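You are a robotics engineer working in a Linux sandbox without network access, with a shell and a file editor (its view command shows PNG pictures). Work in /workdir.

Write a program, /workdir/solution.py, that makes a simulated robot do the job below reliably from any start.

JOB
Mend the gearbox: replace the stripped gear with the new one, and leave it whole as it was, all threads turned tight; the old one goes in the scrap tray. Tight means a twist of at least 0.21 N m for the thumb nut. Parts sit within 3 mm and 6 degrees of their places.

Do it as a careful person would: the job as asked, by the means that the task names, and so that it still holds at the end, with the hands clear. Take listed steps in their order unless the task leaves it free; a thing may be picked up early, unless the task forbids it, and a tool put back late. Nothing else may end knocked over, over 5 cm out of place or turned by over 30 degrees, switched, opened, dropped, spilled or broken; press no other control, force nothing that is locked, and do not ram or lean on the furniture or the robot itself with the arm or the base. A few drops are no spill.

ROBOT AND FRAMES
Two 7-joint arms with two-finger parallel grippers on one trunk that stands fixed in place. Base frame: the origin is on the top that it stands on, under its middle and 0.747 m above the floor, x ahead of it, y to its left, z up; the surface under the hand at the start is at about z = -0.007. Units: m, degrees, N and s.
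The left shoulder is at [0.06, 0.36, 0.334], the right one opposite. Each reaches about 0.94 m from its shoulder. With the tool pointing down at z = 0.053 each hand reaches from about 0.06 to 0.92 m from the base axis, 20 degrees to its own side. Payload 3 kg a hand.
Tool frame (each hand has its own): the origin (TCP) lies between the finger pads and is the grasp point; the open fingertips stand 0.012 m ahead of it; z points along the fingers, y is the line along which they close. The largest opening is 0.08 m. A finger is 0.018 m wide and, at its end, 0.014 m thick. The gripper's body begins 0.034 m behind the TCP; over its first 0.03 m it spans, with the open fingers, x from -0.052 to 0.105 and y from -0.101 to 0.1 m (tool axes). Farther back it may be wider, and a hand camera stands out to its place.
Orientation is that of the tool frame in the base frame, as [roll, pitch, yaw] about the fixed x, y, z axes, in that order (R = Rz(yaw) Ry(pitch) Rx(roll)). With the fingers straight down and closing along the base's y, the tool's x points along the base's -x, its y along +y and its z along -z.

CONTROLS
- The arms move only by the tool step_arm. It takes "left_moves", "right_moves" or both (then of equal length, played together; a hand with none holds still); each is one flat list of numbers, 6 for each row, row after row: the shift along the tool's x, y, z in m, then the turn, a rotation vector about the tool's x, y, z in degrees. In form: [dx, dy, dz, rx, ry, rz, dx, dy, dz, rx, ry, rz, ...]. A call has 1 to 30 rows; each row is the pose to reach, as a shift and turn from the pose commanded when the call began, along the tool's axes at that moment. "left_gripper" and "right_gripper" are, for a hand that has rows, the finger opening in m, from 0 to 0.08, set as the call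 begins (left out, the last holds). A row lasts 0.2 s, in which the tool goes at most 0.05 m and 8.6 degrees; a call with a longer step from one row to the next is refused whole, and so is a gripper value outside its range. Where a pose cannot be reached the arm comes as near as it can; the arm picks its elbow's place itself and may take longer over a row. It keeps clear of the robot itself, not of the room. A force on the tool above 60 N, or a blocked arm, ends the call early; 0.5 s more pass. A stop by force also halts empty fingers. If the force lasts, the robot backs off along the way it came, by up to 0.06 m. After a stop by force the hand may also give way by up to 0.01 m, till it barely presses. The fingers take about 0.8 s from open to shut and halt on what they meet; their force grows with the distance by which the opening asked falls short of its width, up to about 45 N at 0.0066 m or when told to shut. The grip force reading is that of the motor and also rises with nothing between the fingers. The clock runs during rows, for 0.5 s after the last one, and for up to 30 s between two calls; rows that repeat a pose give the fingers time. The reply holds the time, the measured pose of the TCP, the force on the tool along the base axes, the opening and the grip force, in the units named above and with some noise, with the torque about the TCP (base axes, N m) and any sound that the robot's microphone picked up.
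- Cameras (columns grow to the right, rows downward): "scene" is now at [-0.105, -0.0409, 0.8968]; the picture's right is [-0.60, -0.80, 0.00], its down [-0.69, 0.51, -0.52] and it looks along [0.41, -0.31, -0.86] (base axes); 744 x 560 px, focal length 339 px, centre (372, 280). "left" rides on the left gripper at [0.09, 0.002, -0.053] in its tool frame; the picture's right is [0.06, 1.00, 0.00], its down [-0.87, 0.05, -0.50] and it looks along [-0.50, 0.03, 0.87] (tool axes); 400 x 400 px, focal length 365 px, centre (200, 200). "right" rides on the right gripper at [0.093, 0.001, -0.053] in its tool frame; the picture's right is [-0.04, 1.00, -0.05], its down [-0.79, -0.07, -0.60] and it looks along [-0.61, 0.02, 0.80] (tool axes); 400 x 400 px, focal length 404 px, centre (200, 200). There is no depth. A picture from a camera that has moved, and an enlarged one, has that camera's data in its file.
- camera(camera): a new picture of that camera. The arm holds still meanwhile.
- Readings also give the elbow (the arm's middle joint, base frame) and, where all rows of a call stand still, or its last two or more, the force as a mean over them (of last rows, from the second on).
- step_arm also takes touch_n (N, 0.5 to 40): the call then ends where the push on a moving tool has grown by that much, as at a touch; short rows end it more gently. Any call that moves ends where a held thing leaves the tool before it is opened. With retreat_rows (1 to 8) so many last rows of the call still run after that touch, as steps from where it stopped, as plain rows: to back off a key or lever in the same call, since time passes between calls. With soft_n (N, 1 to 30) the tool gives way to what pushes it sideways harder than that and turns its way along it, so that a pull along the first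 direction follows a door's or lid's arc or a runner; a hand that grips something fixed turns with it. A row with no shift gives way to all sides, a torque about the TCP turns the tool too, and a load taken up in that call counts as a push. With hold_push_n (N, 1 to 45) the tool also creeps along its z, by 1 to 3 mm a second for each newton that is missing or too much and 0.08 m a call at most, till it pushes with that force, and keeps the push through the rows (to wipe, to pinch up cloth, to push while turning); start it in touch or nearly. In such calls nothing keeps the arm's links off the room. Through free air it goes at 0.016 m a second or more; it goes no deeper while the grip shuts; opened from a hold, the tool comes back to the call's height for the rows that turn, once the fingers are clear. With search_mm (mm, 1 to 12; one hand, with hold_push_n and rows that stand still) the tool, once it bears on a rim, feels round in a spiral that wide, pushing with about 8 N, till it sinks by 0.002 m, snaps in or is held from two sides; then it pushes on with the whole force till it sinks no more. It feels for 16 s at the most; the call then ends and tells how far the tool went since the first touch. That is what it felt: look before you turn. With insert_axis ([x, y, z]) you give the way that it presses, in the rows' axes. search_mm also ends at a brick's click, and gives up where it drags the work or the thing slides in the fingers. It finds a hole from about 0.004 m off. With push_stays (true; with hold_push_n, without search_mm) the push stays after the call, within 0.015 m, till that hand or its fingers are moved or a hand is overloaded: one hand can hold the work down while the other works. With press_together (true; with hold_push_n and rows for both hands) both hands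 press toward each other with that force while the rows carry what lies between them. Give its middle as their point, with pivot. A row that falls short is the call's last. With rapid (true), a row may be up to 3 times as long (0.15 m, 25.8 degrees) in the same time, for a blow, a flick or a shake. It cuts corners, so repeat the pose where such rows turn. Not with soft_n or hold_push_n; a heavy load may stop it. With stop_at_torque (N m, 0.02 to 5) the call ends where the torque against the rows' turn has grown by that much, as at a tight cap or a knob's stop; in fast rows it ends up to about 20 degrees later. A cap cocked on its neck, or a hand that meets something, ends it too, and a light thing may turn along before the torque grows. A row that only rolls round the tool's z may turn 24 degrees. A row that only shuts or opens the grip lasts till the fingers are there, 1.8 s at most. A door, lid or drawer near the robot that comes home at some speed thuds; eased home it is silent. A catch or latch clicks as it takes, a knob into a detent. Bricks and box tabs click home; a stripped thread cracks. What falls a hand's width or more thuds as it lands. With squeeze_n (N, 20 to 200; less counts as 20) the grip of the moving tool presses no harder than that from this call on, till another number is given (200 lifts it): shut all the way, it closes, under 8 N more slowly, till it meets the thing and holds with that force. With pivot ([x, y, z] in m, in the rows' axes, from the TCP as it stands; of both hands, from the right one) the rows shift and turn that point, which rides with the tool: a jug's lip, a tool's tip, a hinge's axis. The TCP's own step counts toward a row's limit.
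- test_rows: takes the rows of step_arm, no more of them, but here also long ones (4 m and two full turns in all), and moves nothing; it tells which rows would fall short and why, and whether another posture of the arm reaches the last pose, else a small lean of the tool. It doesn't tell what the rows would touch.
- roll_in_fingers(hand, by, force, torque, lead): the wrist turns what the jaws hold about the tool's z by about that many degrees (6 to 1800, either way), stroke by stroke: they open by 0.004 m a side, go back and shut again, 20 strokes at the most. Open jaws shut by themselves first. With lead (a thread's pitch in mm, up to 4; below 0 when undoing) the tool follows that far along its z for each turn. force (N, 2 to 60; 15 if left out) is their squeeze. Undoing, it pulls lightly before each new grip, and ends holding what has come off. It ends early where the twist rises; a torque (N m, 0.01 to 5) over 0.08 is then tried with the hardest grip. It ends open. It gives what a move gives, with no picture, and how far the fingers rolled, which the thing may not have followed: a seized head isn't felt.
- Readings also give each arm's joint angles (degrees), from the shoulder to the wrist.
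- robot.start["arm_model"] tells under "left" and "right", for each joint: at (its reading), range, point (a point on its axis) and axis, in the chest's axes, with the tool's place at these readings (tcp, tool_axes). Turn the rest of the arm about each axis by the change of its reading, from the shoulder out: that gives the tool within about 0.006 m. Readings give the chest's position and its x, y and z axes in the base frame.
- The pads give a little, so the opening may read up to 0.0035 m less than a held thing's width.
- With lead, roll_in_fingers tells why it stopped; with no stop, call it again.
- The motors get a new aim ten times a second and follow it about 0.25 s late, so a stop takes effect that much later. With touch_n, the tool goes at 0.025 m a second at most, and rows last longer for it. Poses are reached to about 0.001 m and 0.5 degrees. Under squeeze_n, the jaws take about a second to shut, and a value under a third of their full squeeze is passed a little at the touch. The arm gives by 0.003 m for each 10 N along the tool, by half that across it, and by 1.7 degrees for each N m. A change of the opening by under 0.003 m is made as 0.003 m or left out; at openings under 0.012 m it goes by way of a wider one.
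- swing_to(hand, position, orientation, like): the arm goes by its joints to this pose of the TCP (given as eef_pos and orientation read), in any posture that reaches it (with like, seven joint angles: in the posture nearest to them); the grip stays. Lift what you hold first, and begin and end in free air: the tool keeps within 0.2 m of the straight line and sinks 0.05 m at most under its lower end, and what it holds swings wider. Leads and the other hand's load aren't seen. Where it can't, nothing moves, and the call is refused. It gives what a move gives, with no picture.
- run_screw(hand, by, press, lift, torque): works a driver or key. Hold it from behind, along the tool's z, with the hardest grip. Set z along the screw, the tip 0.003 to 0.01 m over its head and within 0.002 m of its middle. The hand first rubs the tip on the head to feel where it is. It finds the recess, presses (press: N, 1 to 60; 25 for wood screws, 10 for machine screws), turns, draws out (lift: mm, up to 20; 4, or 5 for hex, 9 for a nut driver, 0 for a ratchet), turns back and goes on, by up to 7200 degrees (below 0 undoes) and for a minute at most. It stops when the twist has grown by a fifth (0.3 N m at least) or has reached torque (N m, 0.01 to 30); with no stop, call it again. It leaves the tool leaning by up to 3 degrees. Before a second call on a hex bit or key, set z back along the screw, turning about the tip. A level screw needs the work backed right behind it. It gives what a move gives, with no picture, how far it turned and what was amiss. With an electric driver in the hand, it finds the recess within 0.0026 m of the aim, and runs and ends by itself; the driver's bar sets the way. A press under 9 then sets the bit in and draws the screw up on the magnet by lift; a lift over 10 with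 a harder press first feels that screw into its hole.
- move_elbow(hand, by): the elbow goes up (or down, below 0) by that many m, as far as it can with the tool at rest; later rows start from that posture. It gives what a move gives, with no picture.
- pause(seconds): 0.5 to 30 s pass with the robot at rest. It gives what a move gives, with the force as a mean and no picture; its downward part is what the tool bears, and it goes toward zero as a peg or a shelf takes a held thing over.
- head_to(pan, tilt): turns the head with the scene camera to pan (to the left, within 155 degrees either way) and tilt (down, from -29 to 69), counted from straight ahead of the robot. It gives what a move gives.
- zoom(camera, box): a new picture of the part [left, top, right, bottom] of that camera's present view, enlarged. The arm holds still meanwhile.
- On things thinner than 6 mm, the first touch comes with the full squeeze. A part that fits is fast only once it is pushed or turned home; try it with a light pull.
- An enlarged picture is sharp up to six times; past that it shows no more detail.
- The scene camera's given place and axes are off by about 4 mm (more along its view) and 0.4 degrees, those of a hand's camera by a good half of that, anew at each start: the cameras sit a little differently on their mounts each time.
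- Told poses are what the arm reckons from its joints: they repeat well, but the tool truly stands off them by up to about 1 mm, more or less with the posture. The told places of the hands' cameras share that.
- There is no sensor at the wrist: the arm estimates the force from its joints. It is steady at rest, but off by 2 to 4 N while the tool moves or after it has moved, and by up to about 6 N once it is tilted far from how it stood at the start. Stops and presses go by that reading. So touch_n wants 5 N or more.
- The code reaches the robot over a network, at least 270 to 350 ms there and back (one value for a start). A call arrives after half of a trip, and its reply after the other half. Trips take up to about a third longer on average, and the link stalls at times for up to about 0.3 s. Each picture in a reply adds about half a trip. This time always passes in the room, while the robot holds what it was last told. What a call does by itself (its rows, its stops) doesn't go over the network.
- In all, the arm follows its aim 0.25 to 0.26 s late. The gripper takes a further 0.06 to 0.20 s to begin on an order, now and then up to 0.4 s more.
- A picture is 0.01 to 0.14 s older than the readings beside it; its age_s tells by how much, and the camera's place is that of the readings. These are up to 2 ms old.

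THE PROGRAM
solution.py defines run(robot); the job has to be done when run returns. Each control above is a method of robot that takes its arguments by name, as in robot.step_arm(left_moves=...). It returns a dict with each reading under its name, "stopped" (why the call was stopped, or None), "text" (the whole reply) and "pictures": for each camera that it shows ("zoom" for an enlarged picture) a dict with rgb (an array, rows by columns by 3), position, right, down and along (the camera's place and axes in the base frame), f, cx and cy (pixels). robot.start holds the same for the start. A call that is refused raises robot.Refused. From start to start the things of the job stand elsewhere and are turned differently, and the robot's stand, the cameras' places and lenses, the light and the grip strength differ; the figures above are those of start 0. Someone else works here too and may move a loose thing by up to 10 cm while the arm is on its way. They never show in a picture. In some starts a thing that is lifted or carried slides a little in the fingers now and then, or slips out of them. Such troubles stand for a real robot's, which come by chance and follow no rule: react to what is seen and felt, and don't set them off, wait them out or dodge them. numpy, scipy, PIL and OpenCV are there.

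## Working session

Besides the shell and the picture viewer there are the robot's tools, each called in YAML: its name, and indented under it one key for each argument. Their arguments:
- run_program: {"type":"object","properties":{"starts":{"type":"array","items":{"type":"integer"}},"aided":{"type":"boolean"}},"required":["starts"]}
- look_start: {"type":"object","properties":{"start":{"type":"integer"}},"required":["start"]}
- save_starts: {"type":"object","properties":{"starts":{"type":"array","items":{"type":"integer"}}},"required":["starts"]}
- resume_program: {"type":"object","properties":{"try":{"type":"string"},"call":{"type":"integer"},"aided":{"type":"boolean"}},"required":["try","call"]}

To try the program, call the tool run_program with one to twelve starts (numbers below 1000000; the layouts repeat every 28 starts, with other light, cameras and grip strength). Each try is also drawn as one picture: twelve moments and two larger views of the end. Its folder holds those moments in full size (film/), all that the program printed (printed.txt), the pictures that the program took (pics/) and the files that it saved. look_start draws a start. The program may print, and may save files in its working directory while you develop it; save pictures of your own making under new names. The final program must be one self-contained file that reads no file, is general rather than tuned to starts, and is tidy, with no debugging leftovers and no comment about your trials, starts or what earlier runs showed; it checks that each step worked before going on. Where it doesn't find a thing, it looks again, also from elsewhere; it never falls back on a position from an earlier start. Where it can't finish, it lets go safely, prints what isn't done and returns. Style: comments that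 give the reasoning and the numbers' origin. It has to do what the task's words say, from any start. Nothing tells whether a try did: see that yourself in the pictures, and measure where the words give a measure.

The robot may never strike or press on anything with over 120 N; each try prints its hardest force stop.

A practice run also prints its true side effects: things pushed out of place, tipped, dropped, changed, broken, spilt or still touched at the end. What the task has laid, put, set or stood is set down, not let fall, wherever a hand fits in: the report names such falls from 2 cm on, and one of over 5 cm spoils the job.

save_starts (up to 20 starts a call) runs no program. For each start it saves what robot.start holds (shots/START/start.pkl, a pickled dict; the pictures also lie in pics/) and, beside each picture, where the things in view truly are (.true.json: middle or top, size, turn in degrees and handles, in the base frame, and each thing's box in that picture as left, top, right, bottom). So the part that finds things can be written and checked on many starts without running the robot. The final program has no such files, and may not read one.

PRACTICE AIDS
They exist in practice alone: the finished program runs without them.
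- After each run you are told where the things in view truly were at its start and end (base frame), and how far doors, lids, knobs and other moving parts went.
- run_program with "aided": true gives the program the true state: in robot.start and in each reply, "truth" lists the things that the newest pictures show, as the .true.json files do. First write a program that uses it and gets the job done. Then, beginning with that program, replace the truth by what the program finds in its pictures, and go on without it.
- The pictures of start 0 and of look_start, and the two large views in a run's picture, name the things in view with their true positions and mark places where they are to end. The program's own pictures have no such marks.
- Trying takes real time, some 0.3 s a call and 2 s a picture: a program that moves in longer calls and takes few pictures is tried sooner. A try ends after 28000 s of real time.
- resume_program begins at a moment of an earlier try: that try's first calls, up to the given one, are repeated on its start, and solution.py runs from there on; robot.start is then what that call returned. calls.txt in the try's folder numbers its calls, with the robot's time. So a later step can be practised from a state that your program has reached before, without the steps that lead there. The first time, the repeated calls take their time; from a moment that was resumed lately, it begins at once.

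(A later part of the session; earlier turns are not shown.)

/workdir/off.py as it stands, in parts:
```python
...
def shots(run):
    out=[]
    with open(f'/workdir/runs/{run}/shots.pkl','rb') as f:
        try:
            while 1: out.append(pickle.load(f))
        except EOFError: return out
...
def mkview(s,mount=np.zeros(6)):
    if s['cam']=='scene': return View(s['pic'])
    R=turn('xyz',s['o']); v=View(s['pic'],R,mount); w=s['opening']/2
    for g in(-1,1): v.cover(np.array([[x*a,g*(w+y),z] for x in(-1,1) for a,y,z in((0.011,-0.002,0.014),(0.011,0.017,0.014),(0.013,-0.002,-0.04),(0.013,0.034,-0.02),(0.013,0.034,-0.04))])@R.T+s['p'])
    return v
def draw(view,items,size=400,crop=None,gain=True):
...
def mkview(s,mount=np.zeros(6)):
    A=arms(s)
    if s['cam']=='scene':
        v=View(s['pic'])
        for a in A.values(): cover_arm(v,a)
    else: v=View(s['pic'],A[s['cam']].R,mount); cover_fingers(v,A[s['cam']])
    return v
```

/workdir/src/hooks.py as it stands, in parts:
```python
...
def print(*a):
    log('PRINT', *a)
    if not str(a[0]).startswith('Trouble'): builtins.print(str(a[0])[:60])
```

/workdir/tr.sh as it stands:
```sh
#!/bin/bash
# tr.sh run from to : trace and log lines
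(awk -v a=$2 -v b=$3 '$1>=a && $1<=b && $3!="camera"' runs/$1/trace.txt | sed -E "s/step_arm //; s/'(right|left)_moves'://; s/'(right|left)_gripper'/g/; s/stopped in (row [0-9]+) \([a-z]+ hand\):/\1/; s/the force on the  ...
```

run_program:
  starts: [34,71,82,83,84,85,87,89,90,91,92,93]
  aided: true

```text
start 34: the program ran to its end; ended at 1866 s after 1023 calls; force stops 0; side effects: none; picture: runs/030_start34/film.png
truly, at the start (base frame, m): gearbox housing middle [0.215, 0.199, 0.036], turned -70.0 degrees; step gear middle [0.21, 0.213, 0.041], turned -70.0 degrees; new gear middle [0.289, 0.03, 0.001], turned -4.0 degrees; gear bridge middle [0.215, 0.199, 0.063], turned -70.0 degrees; thumb nut middle [0.189, 0.268, 0.079], turned -116.0 degrees; thumb nut middle [0.241, 0.13, 0.079], turned 177.0 degrees; stripped gear middle [0.222, 0.18, 0.046], turned -70.0 degrees; scrap tray top [0.268, -0.11, -0.005], turned -30.0 degrees; gearbox leaflet middle [0.483, 0.274, 0.122], turned -73.0 degrees; scrap tray middle [0.268, -0.11, 0.005], turned -30.0 degrees
truly, at the end (base frame, m): gearbox housing middle [0.216, 0.201, 0.036], turned -74.0 degrees; step gear middle [0.212, 0.215, 0.041], turned -73.0 degrees; new gear middle [0.221, 0.181, 0.046], turned 9.0 degrees; gear bridge middle [0.217, 0.201, 0.063], turned -74.0 degrees; thumb nut middle [0.196, 0.271, 0.077], turned 4.0 degrees; thumb nut middle [0.236, 0.13, 0.077], turned 44.0 degrees; stripped gear middle [0.267, -0.111, 0.005], turned -87.0 degrees; scrap tray top [0.268, -0.11, -0.005], turned -30.0 degrees
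truly, parts that move: motor pinion turns from 0 (shut) to 360 (open) degrees: 0 at the start, 0 to 0 on the way, 0 at the end
The gearbox is mended.

start 71: the program ran to its end; ended at 1353 s after 730 calls; force stops 0; side effects: none; picture: runs/030_start71/film.png
truly, at the start (base frame, m): gearbox housing middle [0.398, -0.326, 0.039], turned -35.0 degrees; step gear middle [0.385, -0.317, 0.044], turned -35.0 degrees; new gear middle [0.341, -0.707, 0.003], turned 70.0 degrees; gear bridge middle [0.398, -0.326, 0.067], turned -35.0 degrees; thumb nut middle [0.336, -0.282, 0.081], turned 142.0 degrees; thumb nut middle [0.459, -0.37, 0.081], turned 77.0 degrees; stripped gear middle [0.415, -0.338, 0.049], turned -35.0 degrees; scrap tray top [0.433, -0.656, -0.004], turned 138.0 degrees; scrap tray middle [0.433, -0.656, 0.006], turned 138.0 degrees; gearbox leaflet middle [0.65, -0.551, 0.13], turned -87.0 degrees
truly, at the end (base frame, m): gearbox housing middle [0.398, -0.326, 0.039], turned -35.0 degrees; step gear middle [0.385, -0.317, 0.044], turned -32.0 degrees; new gear middle [0.415, -0.338, 0.049], turned -136.0 degrees; gear bridge middle [0.398, -0.326, 0.067], turned -35.0 degrees; thumb nut middle [0.336, -0.282, 0.08], turned -178.0 degrees; thumb nut middle [0.459, -0.369, 0.08], turned 132.0 degrees; stripped gear middle [0.432, -0.655, 0.006], turned -178.0 degrees; scrap tray top [0.434, -0.656, -0.004], turned 138.0 degrees
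truly, parts that move: motor pinion turns from 0 (shut) to 360 (open) degrees: 0 at the start, -0.4 to 0 on the way, -0.4 at the end
The gearbox is mended.

start 82: the program ran to its end; ended at 1194 s after 617 calls; force stops 0; side effects: none; picture: runs/030_start82/film.png
truly, at the start (base frame, m): gearbox housing middle [0.401, -0.275, 0.036], turned -97.0 degrees; step gear middle [0.402, -0.26, 0.041], turned -97.0 degrees; new gear middle [0.218, -0.327, 0.0], turned -16.0 degrees; gear bridge middle [0.401, -0.275, 0.063], turned -97.0 degrees; thumb nut middle [0.41, -0.202, 0.076], turned -97.0 degrees; thumb nut middle [0.391, -0.348, 0.077], turned 37.0 degrees; stripped gear middle [0.398, -0.296, 0.045], turned -97.0 degrees; scrap tray middle [0.24, -0.544, 0.003], turned 8.0 degrees; gearbox leaflet middle [0.604, -0.361, 0.123], turned -82.0 degrees
truly, at the end (base frame, m): gearbox housing middle [0.4, -0.276, 0.036], turned -98.0 degrees; step gear middle [0.402, -0.261, 0.041], turned -98.0 degrees; new gear middle [0.398, -0.296, 0.045], turned -1.0 degrees; gear bridge middle [0.4, -0.276, 0.063], turned -98.0 degrees; thumb nut middle [0.41, -0.203, 0.076], turned 67.0 degrees; thumb nut middle [0.39, -0.349, 0.076], turned 162.0 degrees; stripped gear middle [0.238, -0.544, 0.004], turned -174.0 degrees; scrap tray top [0.24, -0.544, -0.006], turned 8.0 degrees
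truly, parts that move: motor pinion turns from 0 (shut) to 360 (open) degrees: 0 at the start, 0 to 0 on the way, -0 at the end
The gearbox is mended.

start 83: the program ran to its end; ended at 1461 s after 782 calls; force stops 0; side effects: none; picture: runs/030_start83/film.png
truly, at the start (base frame, m): gearbox housing middle [0.353, -0.314, 0.042], turned -93.0 degrees; step gear middle [0.354, -0.299, 0.047], turned -93.0 degrees; new gear middle [0.294, -0.463, 0.008], turned 141.0 degrees; gear bridge middle [0.353, -0.314, 0.068], turned -93.0 degrees; thumb nut middle [0.356, -0.243, 0.083], turned -168.0 degrees; thumb nut middle [0.349, -0.385, 0.081], turned -93.0 degrees; stripped gear middle [0.352, -0.334, 0.051], turned -93.0 degrees; scrap tray top [0.441, -0.635, 0.002], turned -83.0 degrees; gearbox leaflet middle [0.599, -0.211, 0.142], turned -80.0 degrees; scrap tray middle [0.441, -0.635, 0.013], turned -83.0 degrees
truly, at the end (base frame, m): gearbox housing middle [0.353, -0.314, 0.042], turned -100.0 degrees; step gear middle [0.356, -0.3, 0.047], turned -100.0 degrees; new gear middle [0.35, -0.333, 0.051], turned -127.0 degrees; gear bridge middle [0.353, -0.314, 0.068], turned -100.0 degrees; thumb nut middle [0.365, -0.244, 0.081], turned 179.0 degrees; thumb nut middle [0.341, -0.384, 0.081], turned 120.0 degrees; stripped gear middle [0.442, -0.636, 0.012], turned -176.0 degrees; scrap tray top [0.442, -0.636, 0.002], turned -83.0 degrees
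truly, parts that move: motor pinion turns from 0 (shut) to 360 (open) degrees: -0 at the start, -0 to -0 on the way, 0 at the end
The gearbox is mended.

start 84: the program ran to its end; ended at 1426 s after 724 calls; force stops 0; side effects: none; picture: runs/030_start84/film.png
truly, at the start (base frame, m): gearbox housing middle [0.312, -0.27, 0.042], turned -84.0 degrees; step gear middle [0.31, -0.254, 0.047], turned -84.0 degrees; new gear middle [0.269, -0.564, 0.004], turned 178.0 degrees; gear bridge middle [0.312, -0.27, 0.071], turned -84.0 degrees; thumb nut middle [0.304, -0.191, 0.086], turned -84.0 degrees; thumb nut middle [0.32, -0.35, 0.086], turned -84.0 degrees; stripped gear middle [0.314, -0.293, 0.052], turned -84.0 degrees; scrap tray top [0.42, -0.518, -0.003], turned -79.0 degrees; scrap tray middle [0.42, -0.518, 0.007], turned -79.0 degrees; gearbox leaflet middle [0.612, -0.315, 0.131], turned -82.0 degrees
truly, at the end (base frame, m): gearbox housing middle [0.311, -0.269, 0.042], turned -85.0 degrees; step gear middle [0.309, -0.252, 0.047], turned -85.0 degrees; new gear middle [0.313, -0.291, 0.052], turned -85.0 degrees; gear bridge middle [0.311, -0.269, 0.071], turned -85.0 degrees; thumb nut middle [0.303, -0.189, 0.086], turned 105.0 degrees; thumb nut middle [0.318, -0.348, 0.086], turned 94.0 degrees; stripped gear middle [0.417, -0.518, 0.008], turned -164.0 degrees; scrap tray top [0.42, -0.519, -0.003], turned -79.0 degrees
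truly, parts that move: motor pinion turns from 0 (shut) to 360 (open) degrees: -0 at the start, -0 to -0 on the way, 0 at the end
The gearbox is mended.

start 85: the program ran to its end; ended at 1506 s after 756 calls; force stops 1, the hardest at 60 N; side effects: none; picture: runs/030_start85/film.png
truly, at the start (base frame, m): gearbox housing middle [0.232, -0.221, 0.044], turned -164.0 degrees; step gear middle [0.246, -0.217, 0.049], turned -164.0 degrees; new gear middle [0.377, -0.169, 0.009], turned -55.0 degrees; gear bridge middle [0.232, -0.221, 0.071], turned -164.0 degrees; thumb nut middle [0.303, -0.201, 0.084], turned -164.0 degrees; thumb nut middle [0.161, -0.241, 0.086], turned 107.0 degrees; stripped gear middle [0.212, -0.226, 0.054], turned -164.0 degrees; scrap tray top [0.522, -0.417, 0.002], turned -63.0 degrees; gearbox leaflet middle [0.585, -0.063, 0.139], turned -81.0 degrees; scrap tray middle [0.522, -0.417, 0.012], turned -63.0 degrees
truly, at the end (base frame, m): gearbox housing middle [0.231, -0.221, 0.044], turned -165.0 degrees; step gear middle [0.246, -0.217, 0.049], turned -163.0 degrees; new gear middle [0.211, -0.226, 0.054], turned 43.0 degrees; gear bridge middle [0.232, -0.22, 0.071], turned -165.0 degrees; thumb nut middle [0.302, -0.201, 0.084], turned 22.0 degrees; thumb nut middle [0.16, -0.24, 0.084], turned -21.0 degrees; stripped gear middle [0.521, -0.418, 0.012], turned 55.0 degrees; scrap tray top [0.522, -0.417, 0.002], turned -63.0 degrees
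truly, parts that move: motor pinion turns from 0 (shut) to 360 (open) degrees: -0 at the start, -0.9 to -0 on the way, -0.9 at the end
The gearbox is mended.

start 87: the program ran to its end; ended at 1489 s after 810 calls; force stops 0; side effects: none; picture: runs/030_start87/film.png
truly, at the start (base frame, m): gearbox housing middle [0.167, 0.012, 0.046], turned -86.0 degrees; step gear middle [0.166, 0.028, 0.051], turned -86.0 degrees; new gear middle [0.43, -0.182, 0.009], turned 97.0 degrees; gear bridge middle [0.167, 0.012, 0.075], turned -86.0 degrees; thumb nut middle [0.161, 0.09, 0.09], turned -148.0 degrees; thumb nut middle [0.172, -0.065, 0.09], turned 127.0 degrees; stripped gear middle [0.168, -0.009, 0.056], turned -86.0 degrees; scrap tray top [0.231, -0.265, 0.002], turned -99.0 degrees; gearbox leaflet middle [0.574, -0.186, 0.129], turned -93.0 degrees; scrap tray middle [0.231, -0.265, 0.012], turned -99.0 degrees
truly, at the end (base frame, m): gearbox housing middle [0.166, 0.013, 0.046], turned -88.0 degrees; step gear middle [0.166, 0.028, 0.051], turned -83.0 degrees; new gear middle [0.167, -0.009, 0.056], turned -176.0 degrees; gear bridge middle [0.166, 0.013, 0.075], turned -88.0 degrees; thumb nut middle [0.163, 0.09, 0.089], turned 135.0 degrees; thumb nut middle [0.169, -0.065, 0.089], turned 124.0 degrees; stripped gear middle [0.232, -0.265, 0.013], turned 172.0 degrees; scrap tray top [0.231, -0.265, 0.002], turned -99.0 degrees
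truly, parts that move: motor pinion turns from 0 (shut) to 360 (open) degrees: 0 at the start, -3.2 to 0 on the way, -3.2 at the end
The gearbox is mended.

start 89: the program ran to its end; ended at 1662 s after 885 calls; force stops 0; side effects: none; picture: runs/030_start89/film.png
truly, at the start (base frame, m): gearbox housing middle [0.377, -0.363, 0.041], turned -94.0 degrees; step gear middle [0.378, -0.348, 0.047], turned -94.0 degrees; gear bridge middle [0.377, -0.363, 0.07], turned -94.0 degrees; thumb nut middle [0.383, -0.285, 0.085], turned -94.0 degrees; thumb nut middle [0.371, -0.442, 0.086], turned -86.0 degrees; stripped gear middle [0.375, -0.385, 0.052], turned -94.0 degrees; scrap tray top [0.423, -0.655, -0.003], turned 161.0 degrees; gearbox leaflet middle [0.647, -0.418, 0.133], turned -84.0 degrees; scrap tray middle [0.423, -0.655, 0.007], turned 161.0 degrees; wheel motor middle [0.304, 0.222, 0.018], turned -85.0 degrees
truly, at the end (base frame, m): gearbox housing middle [0.377, -0.362, 0.041], turned -94.0 degrees; step gear middle [0.379, -0.346, 0.047], turned -94.0 degrees; new gear middle [0.376, -0.384, 0.052], turned -178.0 degrees; gear bridge middle [0.377, -0.362, 0.07], turned -94.0 degrees; thumb nut middle [0.383, -0.284, 0.085], turned 8.0 degrees; thumb nut middle [0.371, -0.441, 0.085], turned 54.0 degrees; stripped gear middle [0.425, -0.655, 0.008], turned -179.0 degrees; scrap tray top [0.423, -0.655, -0.003], turned 161.0 degrees
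truly, parts that move: motor pinion turns from 0 (shut) to 360 (open) degrees: -0 at the start, -0 to -0 on the way, -0 at the end
The gearbox is mended.

start 90: the program ran to its end; ended at 1506 s after 796 calls; force stops 0; side effects: none; picture: runs/030_start90/film.png
truly, at the start (base frame, m): gearbox housing middle [0.215, 0.199, 0.036], turned -70.0 degrees; step gear middle [0.21, 0.213, 0.041], turned -70.0 degrees; new gear middle [0.289, 0.03, 0.001], turned -4.0 degrees; gear bridge middle [0.215, 0.199, 0.063], turned -70.0 degrees; thumb nut middle [0.189, 0.268, 0.079], turned -116.0 degrees; thumb nut middle [0.241, 0.13, 0.079], turned 177.0 degrees; stripped gear middle [0.222, 0.18, 0.046], turned -70.0 degrees; scrap tray top [0.268, -0.11, -0.005], turned -30.0 degrees; gearbox leaflet middle [0.483, 0.274, 0.122], turned -73.0 degrees
truly, at the end (base frame, m): gearbox housing middle [0.215, 0.199, 0.036], turned -70.0 degrees; step gear middle [0.21, 0.213, 0.041], turned -66.0 degrees; new gear middle [0.222, 0.18, 0.046], turned 23.0 degrees; gear bridge middle [0.215, 0.199, 0.063], turned -69.0 degrees; thumb nut middle [0.189, 0.268, 0.077], turned 82.0 degrees; thumb nut middle [0.439, -0.064, 0.002], turned 177.0 degrees; stripped gear middle [0.263, -0.11, 0.005], turned -87.0 degrees; scrap tray top [0.268, -0.11, -0.005], turned -30.0 degrees
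truly, parts that move: motor pinion turns from 0 (shut) to 360 (open) degrees: 0 at the start, 0 to 0 on the way, 0 at the end
Not done: putting the second nut on; leaving the gearbox in

start 91: the program ran to its end; ended at 1071 s after 505 calls; force stops 0; side effects: none; picture: runs/030_start91/film.png
truly, at the start (base frame, m): gearbox housing middle [0.265, -0.357, 0.044], turned -155.0 degrees; step gear middle [0.279, -0.351, 0.049], turned -155.0 degrees; new gear middle [0.342, -0.505, 0.007], turned 144.0 degrees; gear bridge middle [0.265, -0.357, 0.072], turned -155.0 degrees; thumb nut middle [0.334, -0.325, 0.086], turned 80.0 degrees; stripped gear middle [0.246, -0.366, 0.054], turned -155.0 degrees; gearbox leaflet middle [0.583, -0.268, 0.121], turned -89.0 degrees
truly, at the end (base frame, m): gearbox housing middle [0.262, -0.357, 0.044], turned -155.0 degrees; step gear middle [0.276, -0.351, 0.049], turned -155.0 degrees; new gear middle [0.342, -0.505, 0.007], turned 144.0 degrees; gear bridge middle [0.262, -0.357, 0.072], turned -155.0 degrees; thumb nut middle [0.4, -0.171, 0.005], turned -54.0 degrees; thumb nut middle [0.482, -0.476, 0.005], turned -7.0 degrees; stripped gear middle [0.243, -0.366, 0.054], turned -155.0 degrees; scrap tray top [0.363, -0.631, 0.001], turned -85.0 degrees
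truly, parts that move: motor pinion turns from 0 (shut) to 360 (open) degrees: -0 at the start, -0 to -0 on the way, -0 at the end
Not done: taking the second nut off; taking the bridge off;

start 92: the program ran to its end; ended at 1128 s after 508 calls; force stops 0; side effects: none; picture: runs/030_start92/film.png
truly, at the start (base frame, m): gearbox housing middle [0.318, -0.329, 0.043], turned -84.0 degrees; step gear middle [0.317, -0.314, 0.048], turned -84.0 degrees; new gear middle [0.282, -0.551, 0.007], turned -152.0 degrees; gear bridge middle [0.318, -0.329, 0.07], turned -84.0 degrees; thumb nut middle [0.31, -0.255, 0.085], turned 145.0 degrees; thumb nut middle [0.326, -0.404, 0.085], turned 127.0 degrees; stripped gear middle [0.321, -0.35, 0.053], turned -84.0 degrees; gearbox leaflet middle [0.586, -0.493, 0.136], turned -85.0 degrees; scrap tray middle [0.332, -0.692, 0.01], turned -55.0 degrees; junior robot leaflet middle [0.557, 0.384, 0.136], turned -75.0 degrees; control board middle [0.288, 0.116, 0.007], turned -87.0 degrees
truly, at the end (base frame, m): gearbox housing middle [0.318, -0.33, 0.043], turned -84.0 degrees; step gear middle [0.317, -0.314, 0.048], turned -84.0 degrees; new gear middle [0.282, -0.551, 0.007], turned -152.0 degrees; gear bridge middle [0.318, -0.33, 0.07], turned -84.0 degrees; thumb nut middle [0.405, -0.015, 0.01], turned 43.0 degrees; thumb nut middle [0.326, -0.405, 0.085], turned 99.0 degrees; stripped gear middle [0.321, -0.35, 0.053], turned -84.0 degrees; scrap tray top [0.332, -0.692, 0.0], turned -55.0 degrees
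truly, parts that move: motor pinion turns from 0 (shut) to 360 (open) degrees: 0 at the start, 0 to 0 on the way, 0 at the end
Not done: taking the first nut off; taking the second nut of

start 93: the program ran to its end; ended at 1241 s after 663 calls; force stops 0; side effects: none; picture: runs/030_start93/film.png
truly, at the start (base frame, m): gearbox housing middle [0.45, -0.339, 0.041], turned -104.0 degrees; step gear middle [0.454, -0.324, 0.046], turned -104.0 degrees; new gear middle [0.327, -0.538, 0.004], turned 104.0 degrees; gear bridge middle [0.45, -0.339, 0.069], turned -104.0 degrees; thumb nut middle [0.469, -0.264, 0.084], turned 173.0 degrees; thumb nut middle [0.432, -0.414, 0.084], turned -176.0 degrees; stripped gear middle [0.445, -0.36, 0.051], turned -104.0 degrees; scrap tray top [0.503, -0.549, -0.003], turned -79.0 degrees; gearbox leaflet middle [0.63, -0.18, 0.126], turned -80.0 degrees; motor pinion middle [0.462, -0.292, 0.035], turned to 0.0 degrees (shut 0.0, open 360.0); scrap tray middle [0.503, -0.549, 0.007], turned -79.0 degrees; control board middle [0.274, 0.25, 0.003], turned -62.0 degrees
truly, at the end (base frame, m): gearbox housing middle [0.449, -0.339, 0.041], turned -105.0 degrees; step gear middle [0.453, -0.324, 0.046], turned -107.0 degrees; new gear middle [0.444, -0.36, 0.051], turned 176.0 degrees; gear bridge middle [0.449, -0.34, 0.069], turned -105.0 degrees; thumb nut middle [0.469, -0.264, 0.083], turned 94.0 degrees; thumb nut middle [0.429, -0.414, 0.083], turned -8.0 degrees; stripped gear middle [0.503, -0.548, 0.008], turned -166.0 degrees; scrap tray top [0.504, -0.55, -0.003], turned -79.0 degrees
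truly, parts that move: motor pinion turns from 0 (shut) to 360 (open) degrees: 0 at the start, 0 to 0 on the way, 0 at the end
The gearbox is mended.
```

```bash
cd /workdir && cp -r src old/src_030 && python3 sm.py 030 9
```

```text
== 030_start34 f0 w0 p6 (8)S 2 (37)o 10 S <-15> 26 26 21 37 19 56 |30| <-22> 46 34 48 |30| (21)S 0 (25)S 22 29 48 51 |30| N 24 21 16 20 18 32 N 29 25 29 29 |30| 38 20 18 29 N 31 30 |23| 
   64 t134 confirm True 0.74 new gear err[0.5 -0.1 -0.3] yaw0.4 lean0/0
== 030_start71 f0 w0 p4 S -2 (25)o 9 S 28 52 62 |16| (26)S 4 S 13 42 42 |23| 53 54 |23| 56 65 |23| 
   296 t623 confirm True 0.73 thumb nut err[0.0 -0.0 0.2] yaw-0.2 lean0/0
== 030_start82 f2 w0 p6 (16)S 19 28 39 45 |23| (16)S 35 21 45 54 |30| 
   246 t523 fitting the new gear: the new gear slipped out of the fingers
   279 t592 confirm True 0.76 new gear err[-0.5 -0.1 0.3] yaw0.5 lean0/0
== 030_start83 f0 w0 p5 ..S 0 (16)S 4 S 23 37 30 32 30 |30| <-6> (19)S 29 24 37 33 25 |30| 50 48 |30| N 31 11 51 24 33 |23| <-13> 26 N 47 36 |23| 
== 030_start84 f2 w0 p6 (10)S 4 (7)S 20 30 43 59 |23| (19)S 40 42 |23| 51 40 |23| N 50 47 |16| 
   313 t678 confirm True 0.74 bridge err[0.9 0.8 -0.1] yaw-0.2 lean0/0
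== 030_start85 f2 w0 p4 (17)S 38 29 41 |16| (17)S 25 37 37 45 |23| 41 46 |23| N 45 39 |16| 
   254 t582 putting the stripped gear in the tray: the stripped gear slipped out of the fingers
   280 t638 confirm True 0.61 stripped gear err[-0.4 -0.2 0.2] yaw-0.3 lean0/0
   630 t1293 putting the second nut on: the hand was stopped in row 1 (right hand): the force on the tool passed its limit 
  ! 1 630 1293.2 s ['stopped in row 1 (right hand): the force on the tool passed its limit at 60 N (the readi
== 030_start87 f1 w0 p5 (5)S 1 (22)S 40 34 32 |9| (28)S 22 30 31 N 56 |23| 45 67 |23| 49 61 |23| 
   267 t555 fitting the new gear: the new gear slipped out of the fingers
   287 t594 confirm True 0.79 new gear err[0.6 -0.5 -0.1] yaw-0.2 lean0/0
== 030_start89 f0 w0 p6 (8)S -3 (13)S 29 10 37 54 |23| ..S -3 (10)S 3 (4)S -2 ...S 33 33 47 |23| 58 64 |23| 56 58 |23| 
   226 t489 putting the stripped gear in the tray: there is no room to take the stripped gear
   258 t550 putting the stripped gear in the tray: there is no room to take the stripped gear
   283 t596 confirm True 0.4 thumb nut err[-136.2 -182.3 16.1] yaw14.9 lean90/0
   309 t661 confirm False 0.27 thumb nut err[-44.5 -162.2 15.1] yaw-8.8 lean90/0
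   313 t673 confirm True 0.77 thumb nut err[-0.5 -0.0 0.3] yaw0.8 lean0/0
   613 t1190 putting the second nut on: there is no room to take the thumb nut
   625 t1209 putting the second nut on: there is no room to take the thumb nut
== 030_start90 f1 w1 p7 (16)S 2 ...S -1 (6)S -5 (14)S -1 (5)S 17 37 51 |16| 
   605 t1142 putting the second nut on: the thumb nut slipped out of the fingers
   618 t1169 confirm True 0.5 thumb nut err[-0.2 -0.9 15.5] yaw-0.8 lean180/180
   640 t1223 confirm True 0.4 thumb nut err[1.6 0.3 7.1] yaw8.4 lean0/38
   652 t1246 confirm False 0.36 thumb nut err[1.3 0.1 7.1] yaw-12.9 lean0/38
   656 t1259 confirm True 0.33 thumb nut err[0.1 1.3 7.1] yaw-10.3 lean0/38
   658 t1262 putting the second nut on: the thumb nut does not stay where it is seen
   678 t1290 putting the second nut on: the thumb nut does not stay where it is seen
   726 t1381 putting the second nut on: the thumb nut does not stay where it is seen
   796 t1506 Not done: putting the second nut on; leaving the gearbox in its place, with its nuts tight
== 030_start91 f0 w0 p1 
   207 t455 taking the second nut off: the thumb nut slipped out of the fingers
   224 t493 confirm True 0.45 thumb nut err[88.3 -39.1 -81.2] yaw-2.1 lean180/0
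   224 t493 taking the second nut off: there is no room to take the thumb nut
   259 t568 taking the second nut off: the thumb nut slipped out of the fingers
   313 t680 confirm True 0.37 thumb nut err[104.6 22.9 13.9] yaw10.9 lean90/180
   313 t680 taking the second nut off: there is no room to take the thumb nut
   394 t850 confirm True 0.47 thumb nut err[23.7 20.7 14.9] yaw13.8 lean87/180
   394 t850 taking the second nut off: there is no room to take the thumb nut
   505 t1071 Not done: taking the second nut off; taking the bridge off; putting the stripped gear in the tray; fitting the
== 030_start92 f0 w0 p0 
   169 t384 taking the first nut off: the thumb nut slipped out of the fingers
   183 t418 confirm True 0.4 thumb nut err[9.5 111.4 -30.9] yaw0.4 lean92/0
   183 t418 taking the first nut off: there is no room to take the thumb nut
   200 t452 confirm True 0.44 thumb nut err[47.1 22.9 -33.8] yaw1.0 lean87/0
   200 t452 taking the first nut off: there is no room to take the thumb nut
   262 t581 confirm False 0.35 thumb nut err[57.2 84.8 -31.4] yaw-3.0 lean89/0
   266 t594 confirm True 0.4 thumb nut err[54.6 120.8 -31.4] yaw-3.7 lean94/0
   274 t613 confirm True 0.38 thumb nut err[54.0 33.0 -33.8] yaw-3.4 lean88/0
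   508 t1128 Not done: taking the first nut off; taking the second nut off; taking the bridge off; putting the stripped gea
== 030_start93 f2 w0 p4 (31)S 39 46 |9| S 3 (31)S 23 35 42 53 |16| 
```

```bash
cd /workdir && ./tr.sh 030_start85 622 632 30 | grep -v swing | cut -c1-230; n=$(grep 'twist None' runs/030_start85/log.txt | head -1 | cut -d' ' -f1); ./tr.sh 030_start85 $((n-6)) $((n+1)) | cut -c1-200;  n=$(grep 'twist None' runs/030_start34/log.txt | head -1 | cut -d' ' -f1); ./tr.sh 030_start34 $((n-6)) $((n+1)) | cut -c1-200
```

```text
623 1283.0 {(8,[0,0,-.0022,-0,-0,-134.9986]),g:.038} [.2194,-.0455,.0921] [-179.7,-.4,-4.2] [-1.3,-1.6,-.4] [.09,-.32,-.03] .0382 .1 [45.4,.7,17.4,164.7,-1.7,14.2,-111.3]
624 1285.6 {(7,[-.0005,.0011,.0036,0,0,22.5]),g:0,'stop_at_torque':.25} [.219,-.0477,.0924] [-179.9,-.3,-26.8] [-2.5,-6.8,11.5] [-.01,-.11,.04] .0262 40.8 [45.8,.4,17,164.9,-1.5,14.7,-89.1]
625 1286.7 {(1,[0,-.0012,-.0032,0,0,0])} [.219,-.0477,.0924] [-179.9,-.3,-26.8] [-1.2,-6.8,3] [.1,-.15,0] .0262 40.9 [45.8,.4,17,164.8,-1.5,14.7,-88.9]
626 1288.8 {(1,[0,0,0,0,0,0]),g:.038} [.219,-.0477,.0924] [-179.9,-.3,-26.8] [-1.1,-.7,.4] [.01,-.12,.02] .0382 .0 [45.8,.4,17,164.8,-1.5,14.7,-89]
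627 1289.8 {(1,[0,0,-.002,0,0,0])} [.2194,-.0455,.0945] [-179.9,-.3,-26.8] [-1.6,-2.1,.9] [.13,-.19,.03] .0382 .1 [45.9,.1,17.1,164.6,-1.1,15.2,-89.1]
628 1290.8 {(1,[-.0001,.0007,.0017,-.1,-.3,.0003])} [.2196,-.0456,.0924] [179.9,.2,-26.8] [-.5,-.3,-.3] [-.06,-.12,.09] .0382 .1 [45.8,.7,17.2,164.4,0,15.1,-90.2]
628 t1291 twist 0.02 22.5 [] T(thumb nut [0.218,-0.047,0.084] y-4.0 t0) 175
630 1293.2 {(7,[-0,.0012,.0036,0,0,22.5]),g:0,'stop_at_torque':.25} [.2183,-.0476,.0922] [179.7,.2,-26.8] [-2.1,-.7,.6] [-.01,-.31,.12] .0262 41.0 [45.8,.4,17.2,164.7,.3,15.3,-90.4] ['row 1 the force on the tool passed its limit a
630 t1293 PRINT Trouble in putting the second nut on: the hand was stopped in row 1 (right hand): the force on the tool passed its limit at 60 N (the readings are from af
631 1294.4 {(1,[0,0,0,0,0,0]),g:.036} [.2183,-.0476,.0921] [179.7,.2,-26.8] [-1.6,-1.1,.7] [.04,-.21,.07] .0361 .1 [45.8,.4,17.2,164.7,.2,15.2,-90.4]
632 1295.9 {(3,[-.0001,.0002,-.04,0,0,0])} [.218,-.0478,.1323] [179.7,.2,-26.8] [-1.4,0,-.2] [-.08,-.28,-.08] .0361 .1 [47.5,-9,17.3,165,7,24,-95.1]
738 1478.7 {(7,[.0629,.0294,.098,4.3298,25.0008,-6.9792]),g:.04} [.1608,-.2388,.1311] [180,-45.1,-132.8] [0,-1.6,.1] [.06,-.17,-.1] .0397 .0 [49.5,-11.9,-.6,168.8,1.2,68.2,.9]
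739 1481.8 {(11,[-.0248,-.0001,.025,0,0,0]),'touch_n':9} [.1606,-.2391,.0955] [180,-45.1,-132.9] [1.1,-1.9,.5] [.13,-.06,-.2] .0397 .0 [49.3,-3.3,-.4,168.5,1.5,59.9,.6]
740 1483.6 {(4,[-.0043,-.0002,.0087,-1.7685,-.05,1.767]),g:0,'stop_at_torque':2.0} [.1607,-.2394,.0924] [179.8,-44.7,-134.3] [3.2,-1.8,21.4] [.01,-.08,.33] .0267 40.5 [48.9,-2.8,-.7,168.8,2.2,58.8,.6]
741 1484.6 {(1,[.002,.0003,-.0064,0,0,0])} [.1607,-.2394,.0924] [179.9,-44.8,-134.6] [-.8,-1.8,-.6] [-.14,-.26,.29] .0267 41.6 [48.8,-2.8,-.7,168.7,2.4,58.8,.7]
742 1485.9 {(1,[0,0,0,0,0,0]),g:.038} [.1608,-.2395,.0923] [179.9,-44.8,-135.2] [-.1,-1.6,-1.5] [.01,-.05,-.08] .0386 .1 [48.6,-2.8,-.8,168.7,2.6,58.8,.8]
743 1486.9 {(1,[.0014,0,-.0014,0,0,0])} [.1607,-.2385,.0941] [179.9,-44.8,-135.2] [0,-1.8,-.2] [.11,-.09,-.12] .0386 .1 [48.7,-3.2,-.7,168.7,2.7,59.3,.9]
744 1487.9 {(1,[.0014,-.0005,-.0008,.1,.2,.0002])} [.1608,-.2398,.0963] [179.9,-44.8,-135.2] [-.4,-2.2,-.7] [.07,-.06,-.17] .0386 .1 [48.6,-3.8,-.8,168.9,2.6,59.8,.9]
744 t1488 twist None 2.5 [23] T(thumb nut [0.16,-0.24,0.084] y-19.0 t0) -165
745 1489.6 {(3,[-.003,-.0002,.006,-1.7678,0,1.7678]),g:0,'stop_at_torque':2.0} [.1607,-.2395,.0955] [179.9,-45.3,-136.7] [-.9,1.3,22.4] [.08,-.1,.28] .0267 40.9 [48.2,-3.3,-1,168.5,3.3,60,1.1]
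929 1729.4 {(8,[.0675,.0306,.1177,-8.3943,14.9462,9.1002]),g:.04} [.1881,.2662,.1234] [-180,-50,121.7] [.4,-1.1,-.4] [.32,.29,.21] .0401 .1 [48.3,-6.3,-2.1,166.5,-10,69.5,-4.1]
930 1732.6 {(11,[-.0268,.0003,.0226,0,0,0]),'touch_n':9} [.1888,.2662,.0889] [-180,-50,121.8] [-.5,-1.5,-.1] [.37,.34,.33] .0401 .0 [47.8,2,-2.1,165.7,-10.8,62,-3.1]
931 1734.6 {(4,[-.0068,-.0015,.0105,-1.9151,-0,1.607]),g:0,'stop_at_torque':2.0} [.1881,.2667,.0838] [179.6,-49.9,119.9] [5.2,1,28.8] [.25,.25,.34] .0268 21.6 [48.2,3,-1.5,165.9,-12.1,60.7,-2.8]
932 1735.8 {(1,[.0034,.0017,-.0076,0,0,0])} [.1882,.2667,.0838] [179.6,-50,119.8] [.3,-.4,-.3] [.47,.41,.37] .0268 22.0 [48.2,3.1,-1.5,165.9,-12.2,60.7,-2.8]
933 1737.1 {(1,[0,0,0,0,0,0]),g:.038} [.1883,.2667,.0837] [-179.8,-50.3,119.3] [-.5,-.2,-.5] [.24,.39,.29] .0376 .0 [48.1,3.3,-1.5,165.7,-12,61,-3.3]
934 1738.2 {(1,[.0015,0,-.0013,0,0,0])} [.1882,.2666,.0862] [-179.7,-50.2,119.3] [.5,-.9,.2] [.2,.31,.21] .0376 .0 [48.1,2.7,-1.5,165.8,-11.9,61.5,-3.4]
935 1739.2 {(1,[.0015,.0003,-.0015,-.3,-.2,.0005])} [.1889,.2666,.0882] [179.5,-50,119.3] [-.2,-.1,-.9] [.18,.28,.22] .0376 .0 [48.3,2,-1.3,166,-12.4,61.7,-3]
935 t1739 twist None 2.5 [30] T(thumb nut [0.188,0.267,0.077] y10.0 t0) -69
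936 1741.2 {(4,[-.0053,-.0013,.008,-1.9151,-0,1.607]),g:0,'stop_at_torque':2.0} [.189,.2666,.0858] [179.9,-49.8,117] [3.4,-.2,28.3] [.35,.21,.44] .0272 21.8 [48.5,2.3,-.9,166.3,-13.5,60.8,-3.5]
```

```bash
cd /workdir && cat > t3.py <<'EOF'
from off import *
ims=[]
for run,ns in (('030_start89',(281,283)),('030_start90',(638,640)),('030_start91',(222,224,311,313)),('030_start92',(181,183,198,200))):
    S=shots(run)
    for s in S:
        if s['n'] in ns:
            v=mkview(s); im=draw(v,[],300); cv2.putText(im,run[-2:]+' %d'%s['n'],(5,15),0,.5,(0,255,0)); ims.append(im)
            print(run,s['n'],[(t['centre'],t.get('tilt')) for t in s['truth'] if 'thumb nut' in t['name'] and 'centre' in t])
cv2.imwrite('v/a.png',np.vstack([np.hstack(ims[i:i+4]) for i in(0,4,8)]))
EOF
python3 t3.py; ./tr.sh 030_start92 164 171 | cut -c1-220;  ./tr.sh 030_start91 203 208 | cut -c1-220; ./tr.sh 030_start91 250 260 | cut -c1-220
```

```text
030_start89 283 [([0.4, -0.171, 0.001], 0), ([0.518, -0.449, 0.001], 0)]
030_start90 638 [([0.335, 0.157, 0.077], 0), ([0.439, -0.064, 0.002], 38)]
030_start90 640 [([0.335, 0.157, 0.077], 0), ([0.439, -0.064, 0.002], 38)]
030_start91 222 [([0.4, -0.171, 0.005], 0), ([0.395, -0.436, 0.102], 0)]
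030_start91 224 [([0.4, -0.171, 0.005], 0), ([0.395, -0.436, 0.102], 0)]
030_start91 311 [([0.4, -0.171, 0.005], 0), ([0.482, -0.476, 0.005], 180)]
030_start91 313 [([0.4, -0.171, 0.005], 0), ([0.482, -0.476, 0.005], 180)]
030_start92 183 [([0.405, -0.015, 0.01], 90), ([0.401, -0.418, 0.085], 0)]
030_start92 198 [([0.405, -0.015, 0.01], 90), ([0.401, -0.418, 0.085], 0)]
030_start92 200 [([0.405, -0.015, 0.01], 90), ([0.401, -0.418, 0.085], 0)]
164 378.4 {(10,[0,0,0,-0,-0,-179.9982]),g:.0} [.3848,-.2686,.1024] [179.9,.1,-29.5] [2.1,1,-.2] [-.1,.23,-.03] .0267 67.1 [21,-3.7,-5.6,167.3,-1.3,16.5,-133.9]
165 379.6 {(2,[0,0,-.0033,0,0,0])} [.3846,-.2684,.1056] [179.9,.1,-29.3] [2,.2,-.4] [-.07,.21,-.07] .0267 67.2 [21,-4.5,-5.6,167.3,-1.5,17.2,-133.9]
165 t380 comes_up True 3.2 [2,0.2,-0.4]
166 t380 take_hold  see_hold 0.76 thumb nut err[-0.4 -0.4 0.9] yaw-1.9 lean0/0
167 381.5 {(2,[0,0,-.0069,0,0,0]),'touch_n':10} [.3846,-.2686,.1128] [179.9,.1,-29.3] [1.1,-1.4,-.2] [.15,.08,-.06] .0267 67.4 [20.8,-6.2,-5.6,167.4,-1.9,18.9,-133.6]
168 t382 follow_slide  see_hold [-0,0,0] thumb nut err[-0.4 -0.6 1.1] yaw-1.9 lean0/0
169 383.9 {(10,[-.0556,-.0992,.0668,0,0,13.3511])} [.3892,-.2194,.1276] [-180,0,-35.2] [3.2,.6,.1] [-.02,.36,-.02] .0 51.1 [23.7,-6.5,-.6,163.9,0,22.6,-121.7] ['heard: thud', 'row 4 the held thing left the tool]
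169 t384 PRINT Trouble in taking the first nut off: the thumb nut slipped out of the fingers
170 385.4 {(1,[0,0,0,0,0,0]),g:.03} [.3891,-.2194,.1276] [-179.9,.1,-35.2] [2.9,.7,-.1] [-.03,.32,-.02] .0301 .1 [23.7,-6.5,-.7,164,.1,22.5,-121.8]
171 386.9 {(3,[-0,-0,-.04,0,0,0])} [.3885,-.2198,.1673] [-179.9,.1,-35.2] [3.1,.1,-1.4] [-.1,.29,-.04] .0301 .0 [23.7,-14.6,-.7,163.5,-.1,31,-121.6]
203 450.1 {(2,[0,0,-.0038,0,0,0])} [.3945,-.4367,.1061] [180,.1,-71.4] [.4,1.1,-1.5] [-.16,0,0] .0271 42.3 [1.3,-3.8,-15,166.2,-3,17.6,-119.5]
203 t450 comes_up True 2.5 [0.4,1.1,-1.5]
204 t450 take_hold  see_hold 0.83 thumb nut err[-0.5 0.3 2.8] yaw0.7 lean0/0
205 451.9 {(2,[0,0,-.0076,0,0,0]),'touch_n':10} [.3946,-.4366,.1144] [180,.1,-71.4] [-.7,0,-2.7] [-.05,-.13,-.17] .0271 42.0 [.8,-5.9,-14.9,166.4,-4.3,19.5,-118.6]
206 t452 follow_slide  see_hold [0,0,0.2] thumb nut err[-0.4 -0.6 2.9] yaw0.7 lean0/0
207 455.1 {(17,[.1526,-.065,.0678,0,0,12.9018])} [.4752,-.5176,.145] [-179.8,.3,-80.1] [-.7,.5,-.6] [-.18,-.04,-.18] .0 32.8 [-2.1,2.6,-18.5,148.2,2.3,29.3,-122.5] ['heard: thud', 'row 10 the held thing left the tool]
207 t455 PRINT Trouble in taking the second nut off: the thumb nut slipped out of the fingers
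208 456.6 {(1,[0,0,0,0,0,0]),g:.03} [.4751,-.5177,.1449] [-179.8,.2,-80.1] [-.9,.6,-.9] [-.18,-.05,-.18] .03 .1 [-2.1,2.6,-18.5,148.3,2.2,29.2,-122.4]
250 t554 refine True 0.62 thumb nut err[88.5 -39.2 -81.2] yaw-1.8 lean180/0
251 559.1 {(18,[.0324,.0093,.0157,.1266,-27.9807,-106.7023]),g:.041} [.4837,-.4753,.0589] [-179.7,20.1,-164.9] [-.2,2,-1.1] [-.03,-.25,-.12] .0405 .1 [-53.3,22.8,30.4,156.2,-8,-11.7,-33.4]
252 t559 refine True 0.53 thumb nut err[88.4 -39.1 -81.2] yaw-1.8 lean180/0
253 561.2 {(3,[.0071,.0003,.0191,0,0,0])} [.4829,-.4747,.0377] [-179.7,20.1,-164.9] [.8,.7,.2] [.15,-.18,.02] .0405 .0 [-48.5,26.8,25.9,155,-6.7,-14.9,-35]
254 563.6 {(8,[.0086,.0001,.0235,0,0,0]),'touch_n':9} [.484,-.4747,.0135] [-179.7,20.1,-164.9] [-.2,.2,0] [.11,-.23,.03] .0405 .1 [-44.7,31.6,22.2,153,-5.7,-18.1,-36.6]
255 565.0 {(1,[0,0,0,0,0,0]),g:.0} [.4839,-.4747,.0132] [-179.7,20.1,-164.9] [-.2,.3,-.1] [.1,-.23,.02] .0269 42.2 [-44.6,31.6,22.1,153,-5.6,-18.1,-36.6]
256 t565 take_hold  see_hold 0.56 thumb nut err[-0.6 0.2 15.8] yaw0.2 lean180/180
257 567.0 {(3,[-.011,-.0001,-.0301,0,0,0])} [.4834,-.4744,.0458] [-179.7,20.1,-164.9] [1,-.5,-1.3] [.1,-.09,-.07] .0223 .1 [-49.8,25.2,27.1,155.4,-7.6,-13.7,-33.9]
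258 t567 follow_slide  see_hold [-1,0.3,-4.1] thumb nut err[-1.3 1.2 52.6] yaw1.5 lean168/180
259 568.4 {(26,[-.0056,-.088,-.0187,-37.3509,70.6146,83.5798])} [.4834,-.4745,.0456] [-179.7,20.1,-164.9] [1,-.6,-1.3] [.1,-.09,-.07] .0 28.5 [-49.8,25.2,27.1,155.4,-7.6,-13.8,-33.9] ['row 1 the held thing left the tool]
259 t568 PRINT Trouble in taking the second nut off: the thumb nut slipped out of the fingers
260 569.8 {(1,[0,0,0,0,0,0]),g:.03} [.4834,-.4745,.0456] [-179.7,20.1,-164.9] [1,-.7,-1.3] [.11,-.09,-.06] .03 .2 [-49.8,25.2,27.1,155.4,-7.6,-13.8,-33.9]Traceback (most recent call last):
  File "/workdir/t3.py", line 9, in <module>
    cv2.imwrite('v/a.png',np.vstack([np.hstack(ims[i:i+4]) for i in(0,4,8)]))
                          ~~~~~~~~~^^^^^^^^^^^^^^^^^^^^^^^^^^^^^^^^^^^^^^^^^
    return _nx.concatenate(arrs, 0, dtype=dtype, casting=casting)
           ~~~~~~~~~~~~~~~^^^^^^^^^^^^^^^^^^^^^^^^^^^^^^^^^^^^^^^
ValueError: all the input array dimensions except for the concatenation axis must match exactly, but along dimension 1, the array at index 0 has size 1200 and the array at index 2 has size 600
```

View /workdir/v/a.png

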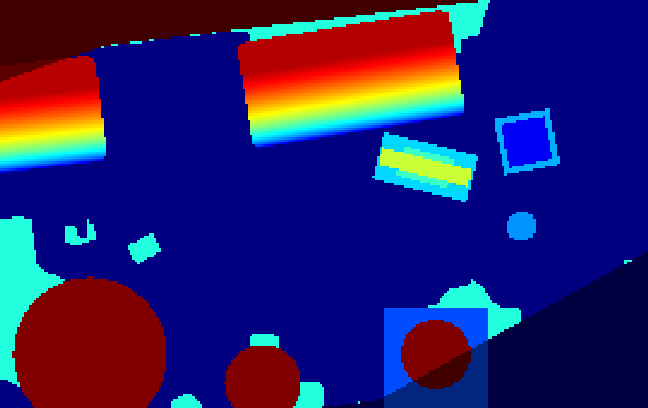

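```bash
cd /workdir && ls && wc src/*.py && cat build.sh && ls runs | tail -15
```

```text
build.sh
cal.py
cu.py
dims.py
e10.py
e11.py
e7.py
e8.py
e9.py
ed.py
fake.py
hdr.py
holds.py
kin.py
lay.py
log.txt
mb.py
mont.py
off.py
old
pics
plan.py
pr.py
prof.py
runs
shots
shots.pkl
slips.py
sm.py
solution.py
src
start0
state.py
t.py
t2.py
t3.py
tail.py
tr.sh
v
wt.py
    40    343   2797 src/dev.py
   459   2786  23901 src/hand.py
    46    400   3248 src/hooks.py
   806   4431  39882 src/job.py
   254   1311  11327 src/motion.py
    73    400   3223 src/parts.py
   273   1588  12644 src/sight.py
   180   1176   9520 src/table.py
  2131  12435 106542 total
#!/bin/bash
cd /workdir; P="hdr.py src/motion.py src/sight.py src/parts.py src/table.py src/hand.py src/job.py"
if [ "$1" = final ]; then cat $P > solution.py; else cat $P src/dev.py src/hooks.py "$@" tail.py > solution.py; fi
python3 -m pyflakes solution.py 2>/dev/null | grep -v "redefin\|imported but"; python3 -c "import runpy,os;os.makedirs('/tmp/fk',exist_ok=True);os.chdir('/tmp/fk');runpy.run_path('/workdir/solution.py')"
028_start92
028_start93
029_start34
030_start34
030_start71
030_start82
030_start83
030_start84
030_start85
030_start87
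030_start89
030_start90
030_start91
030_start92
030_start93
```

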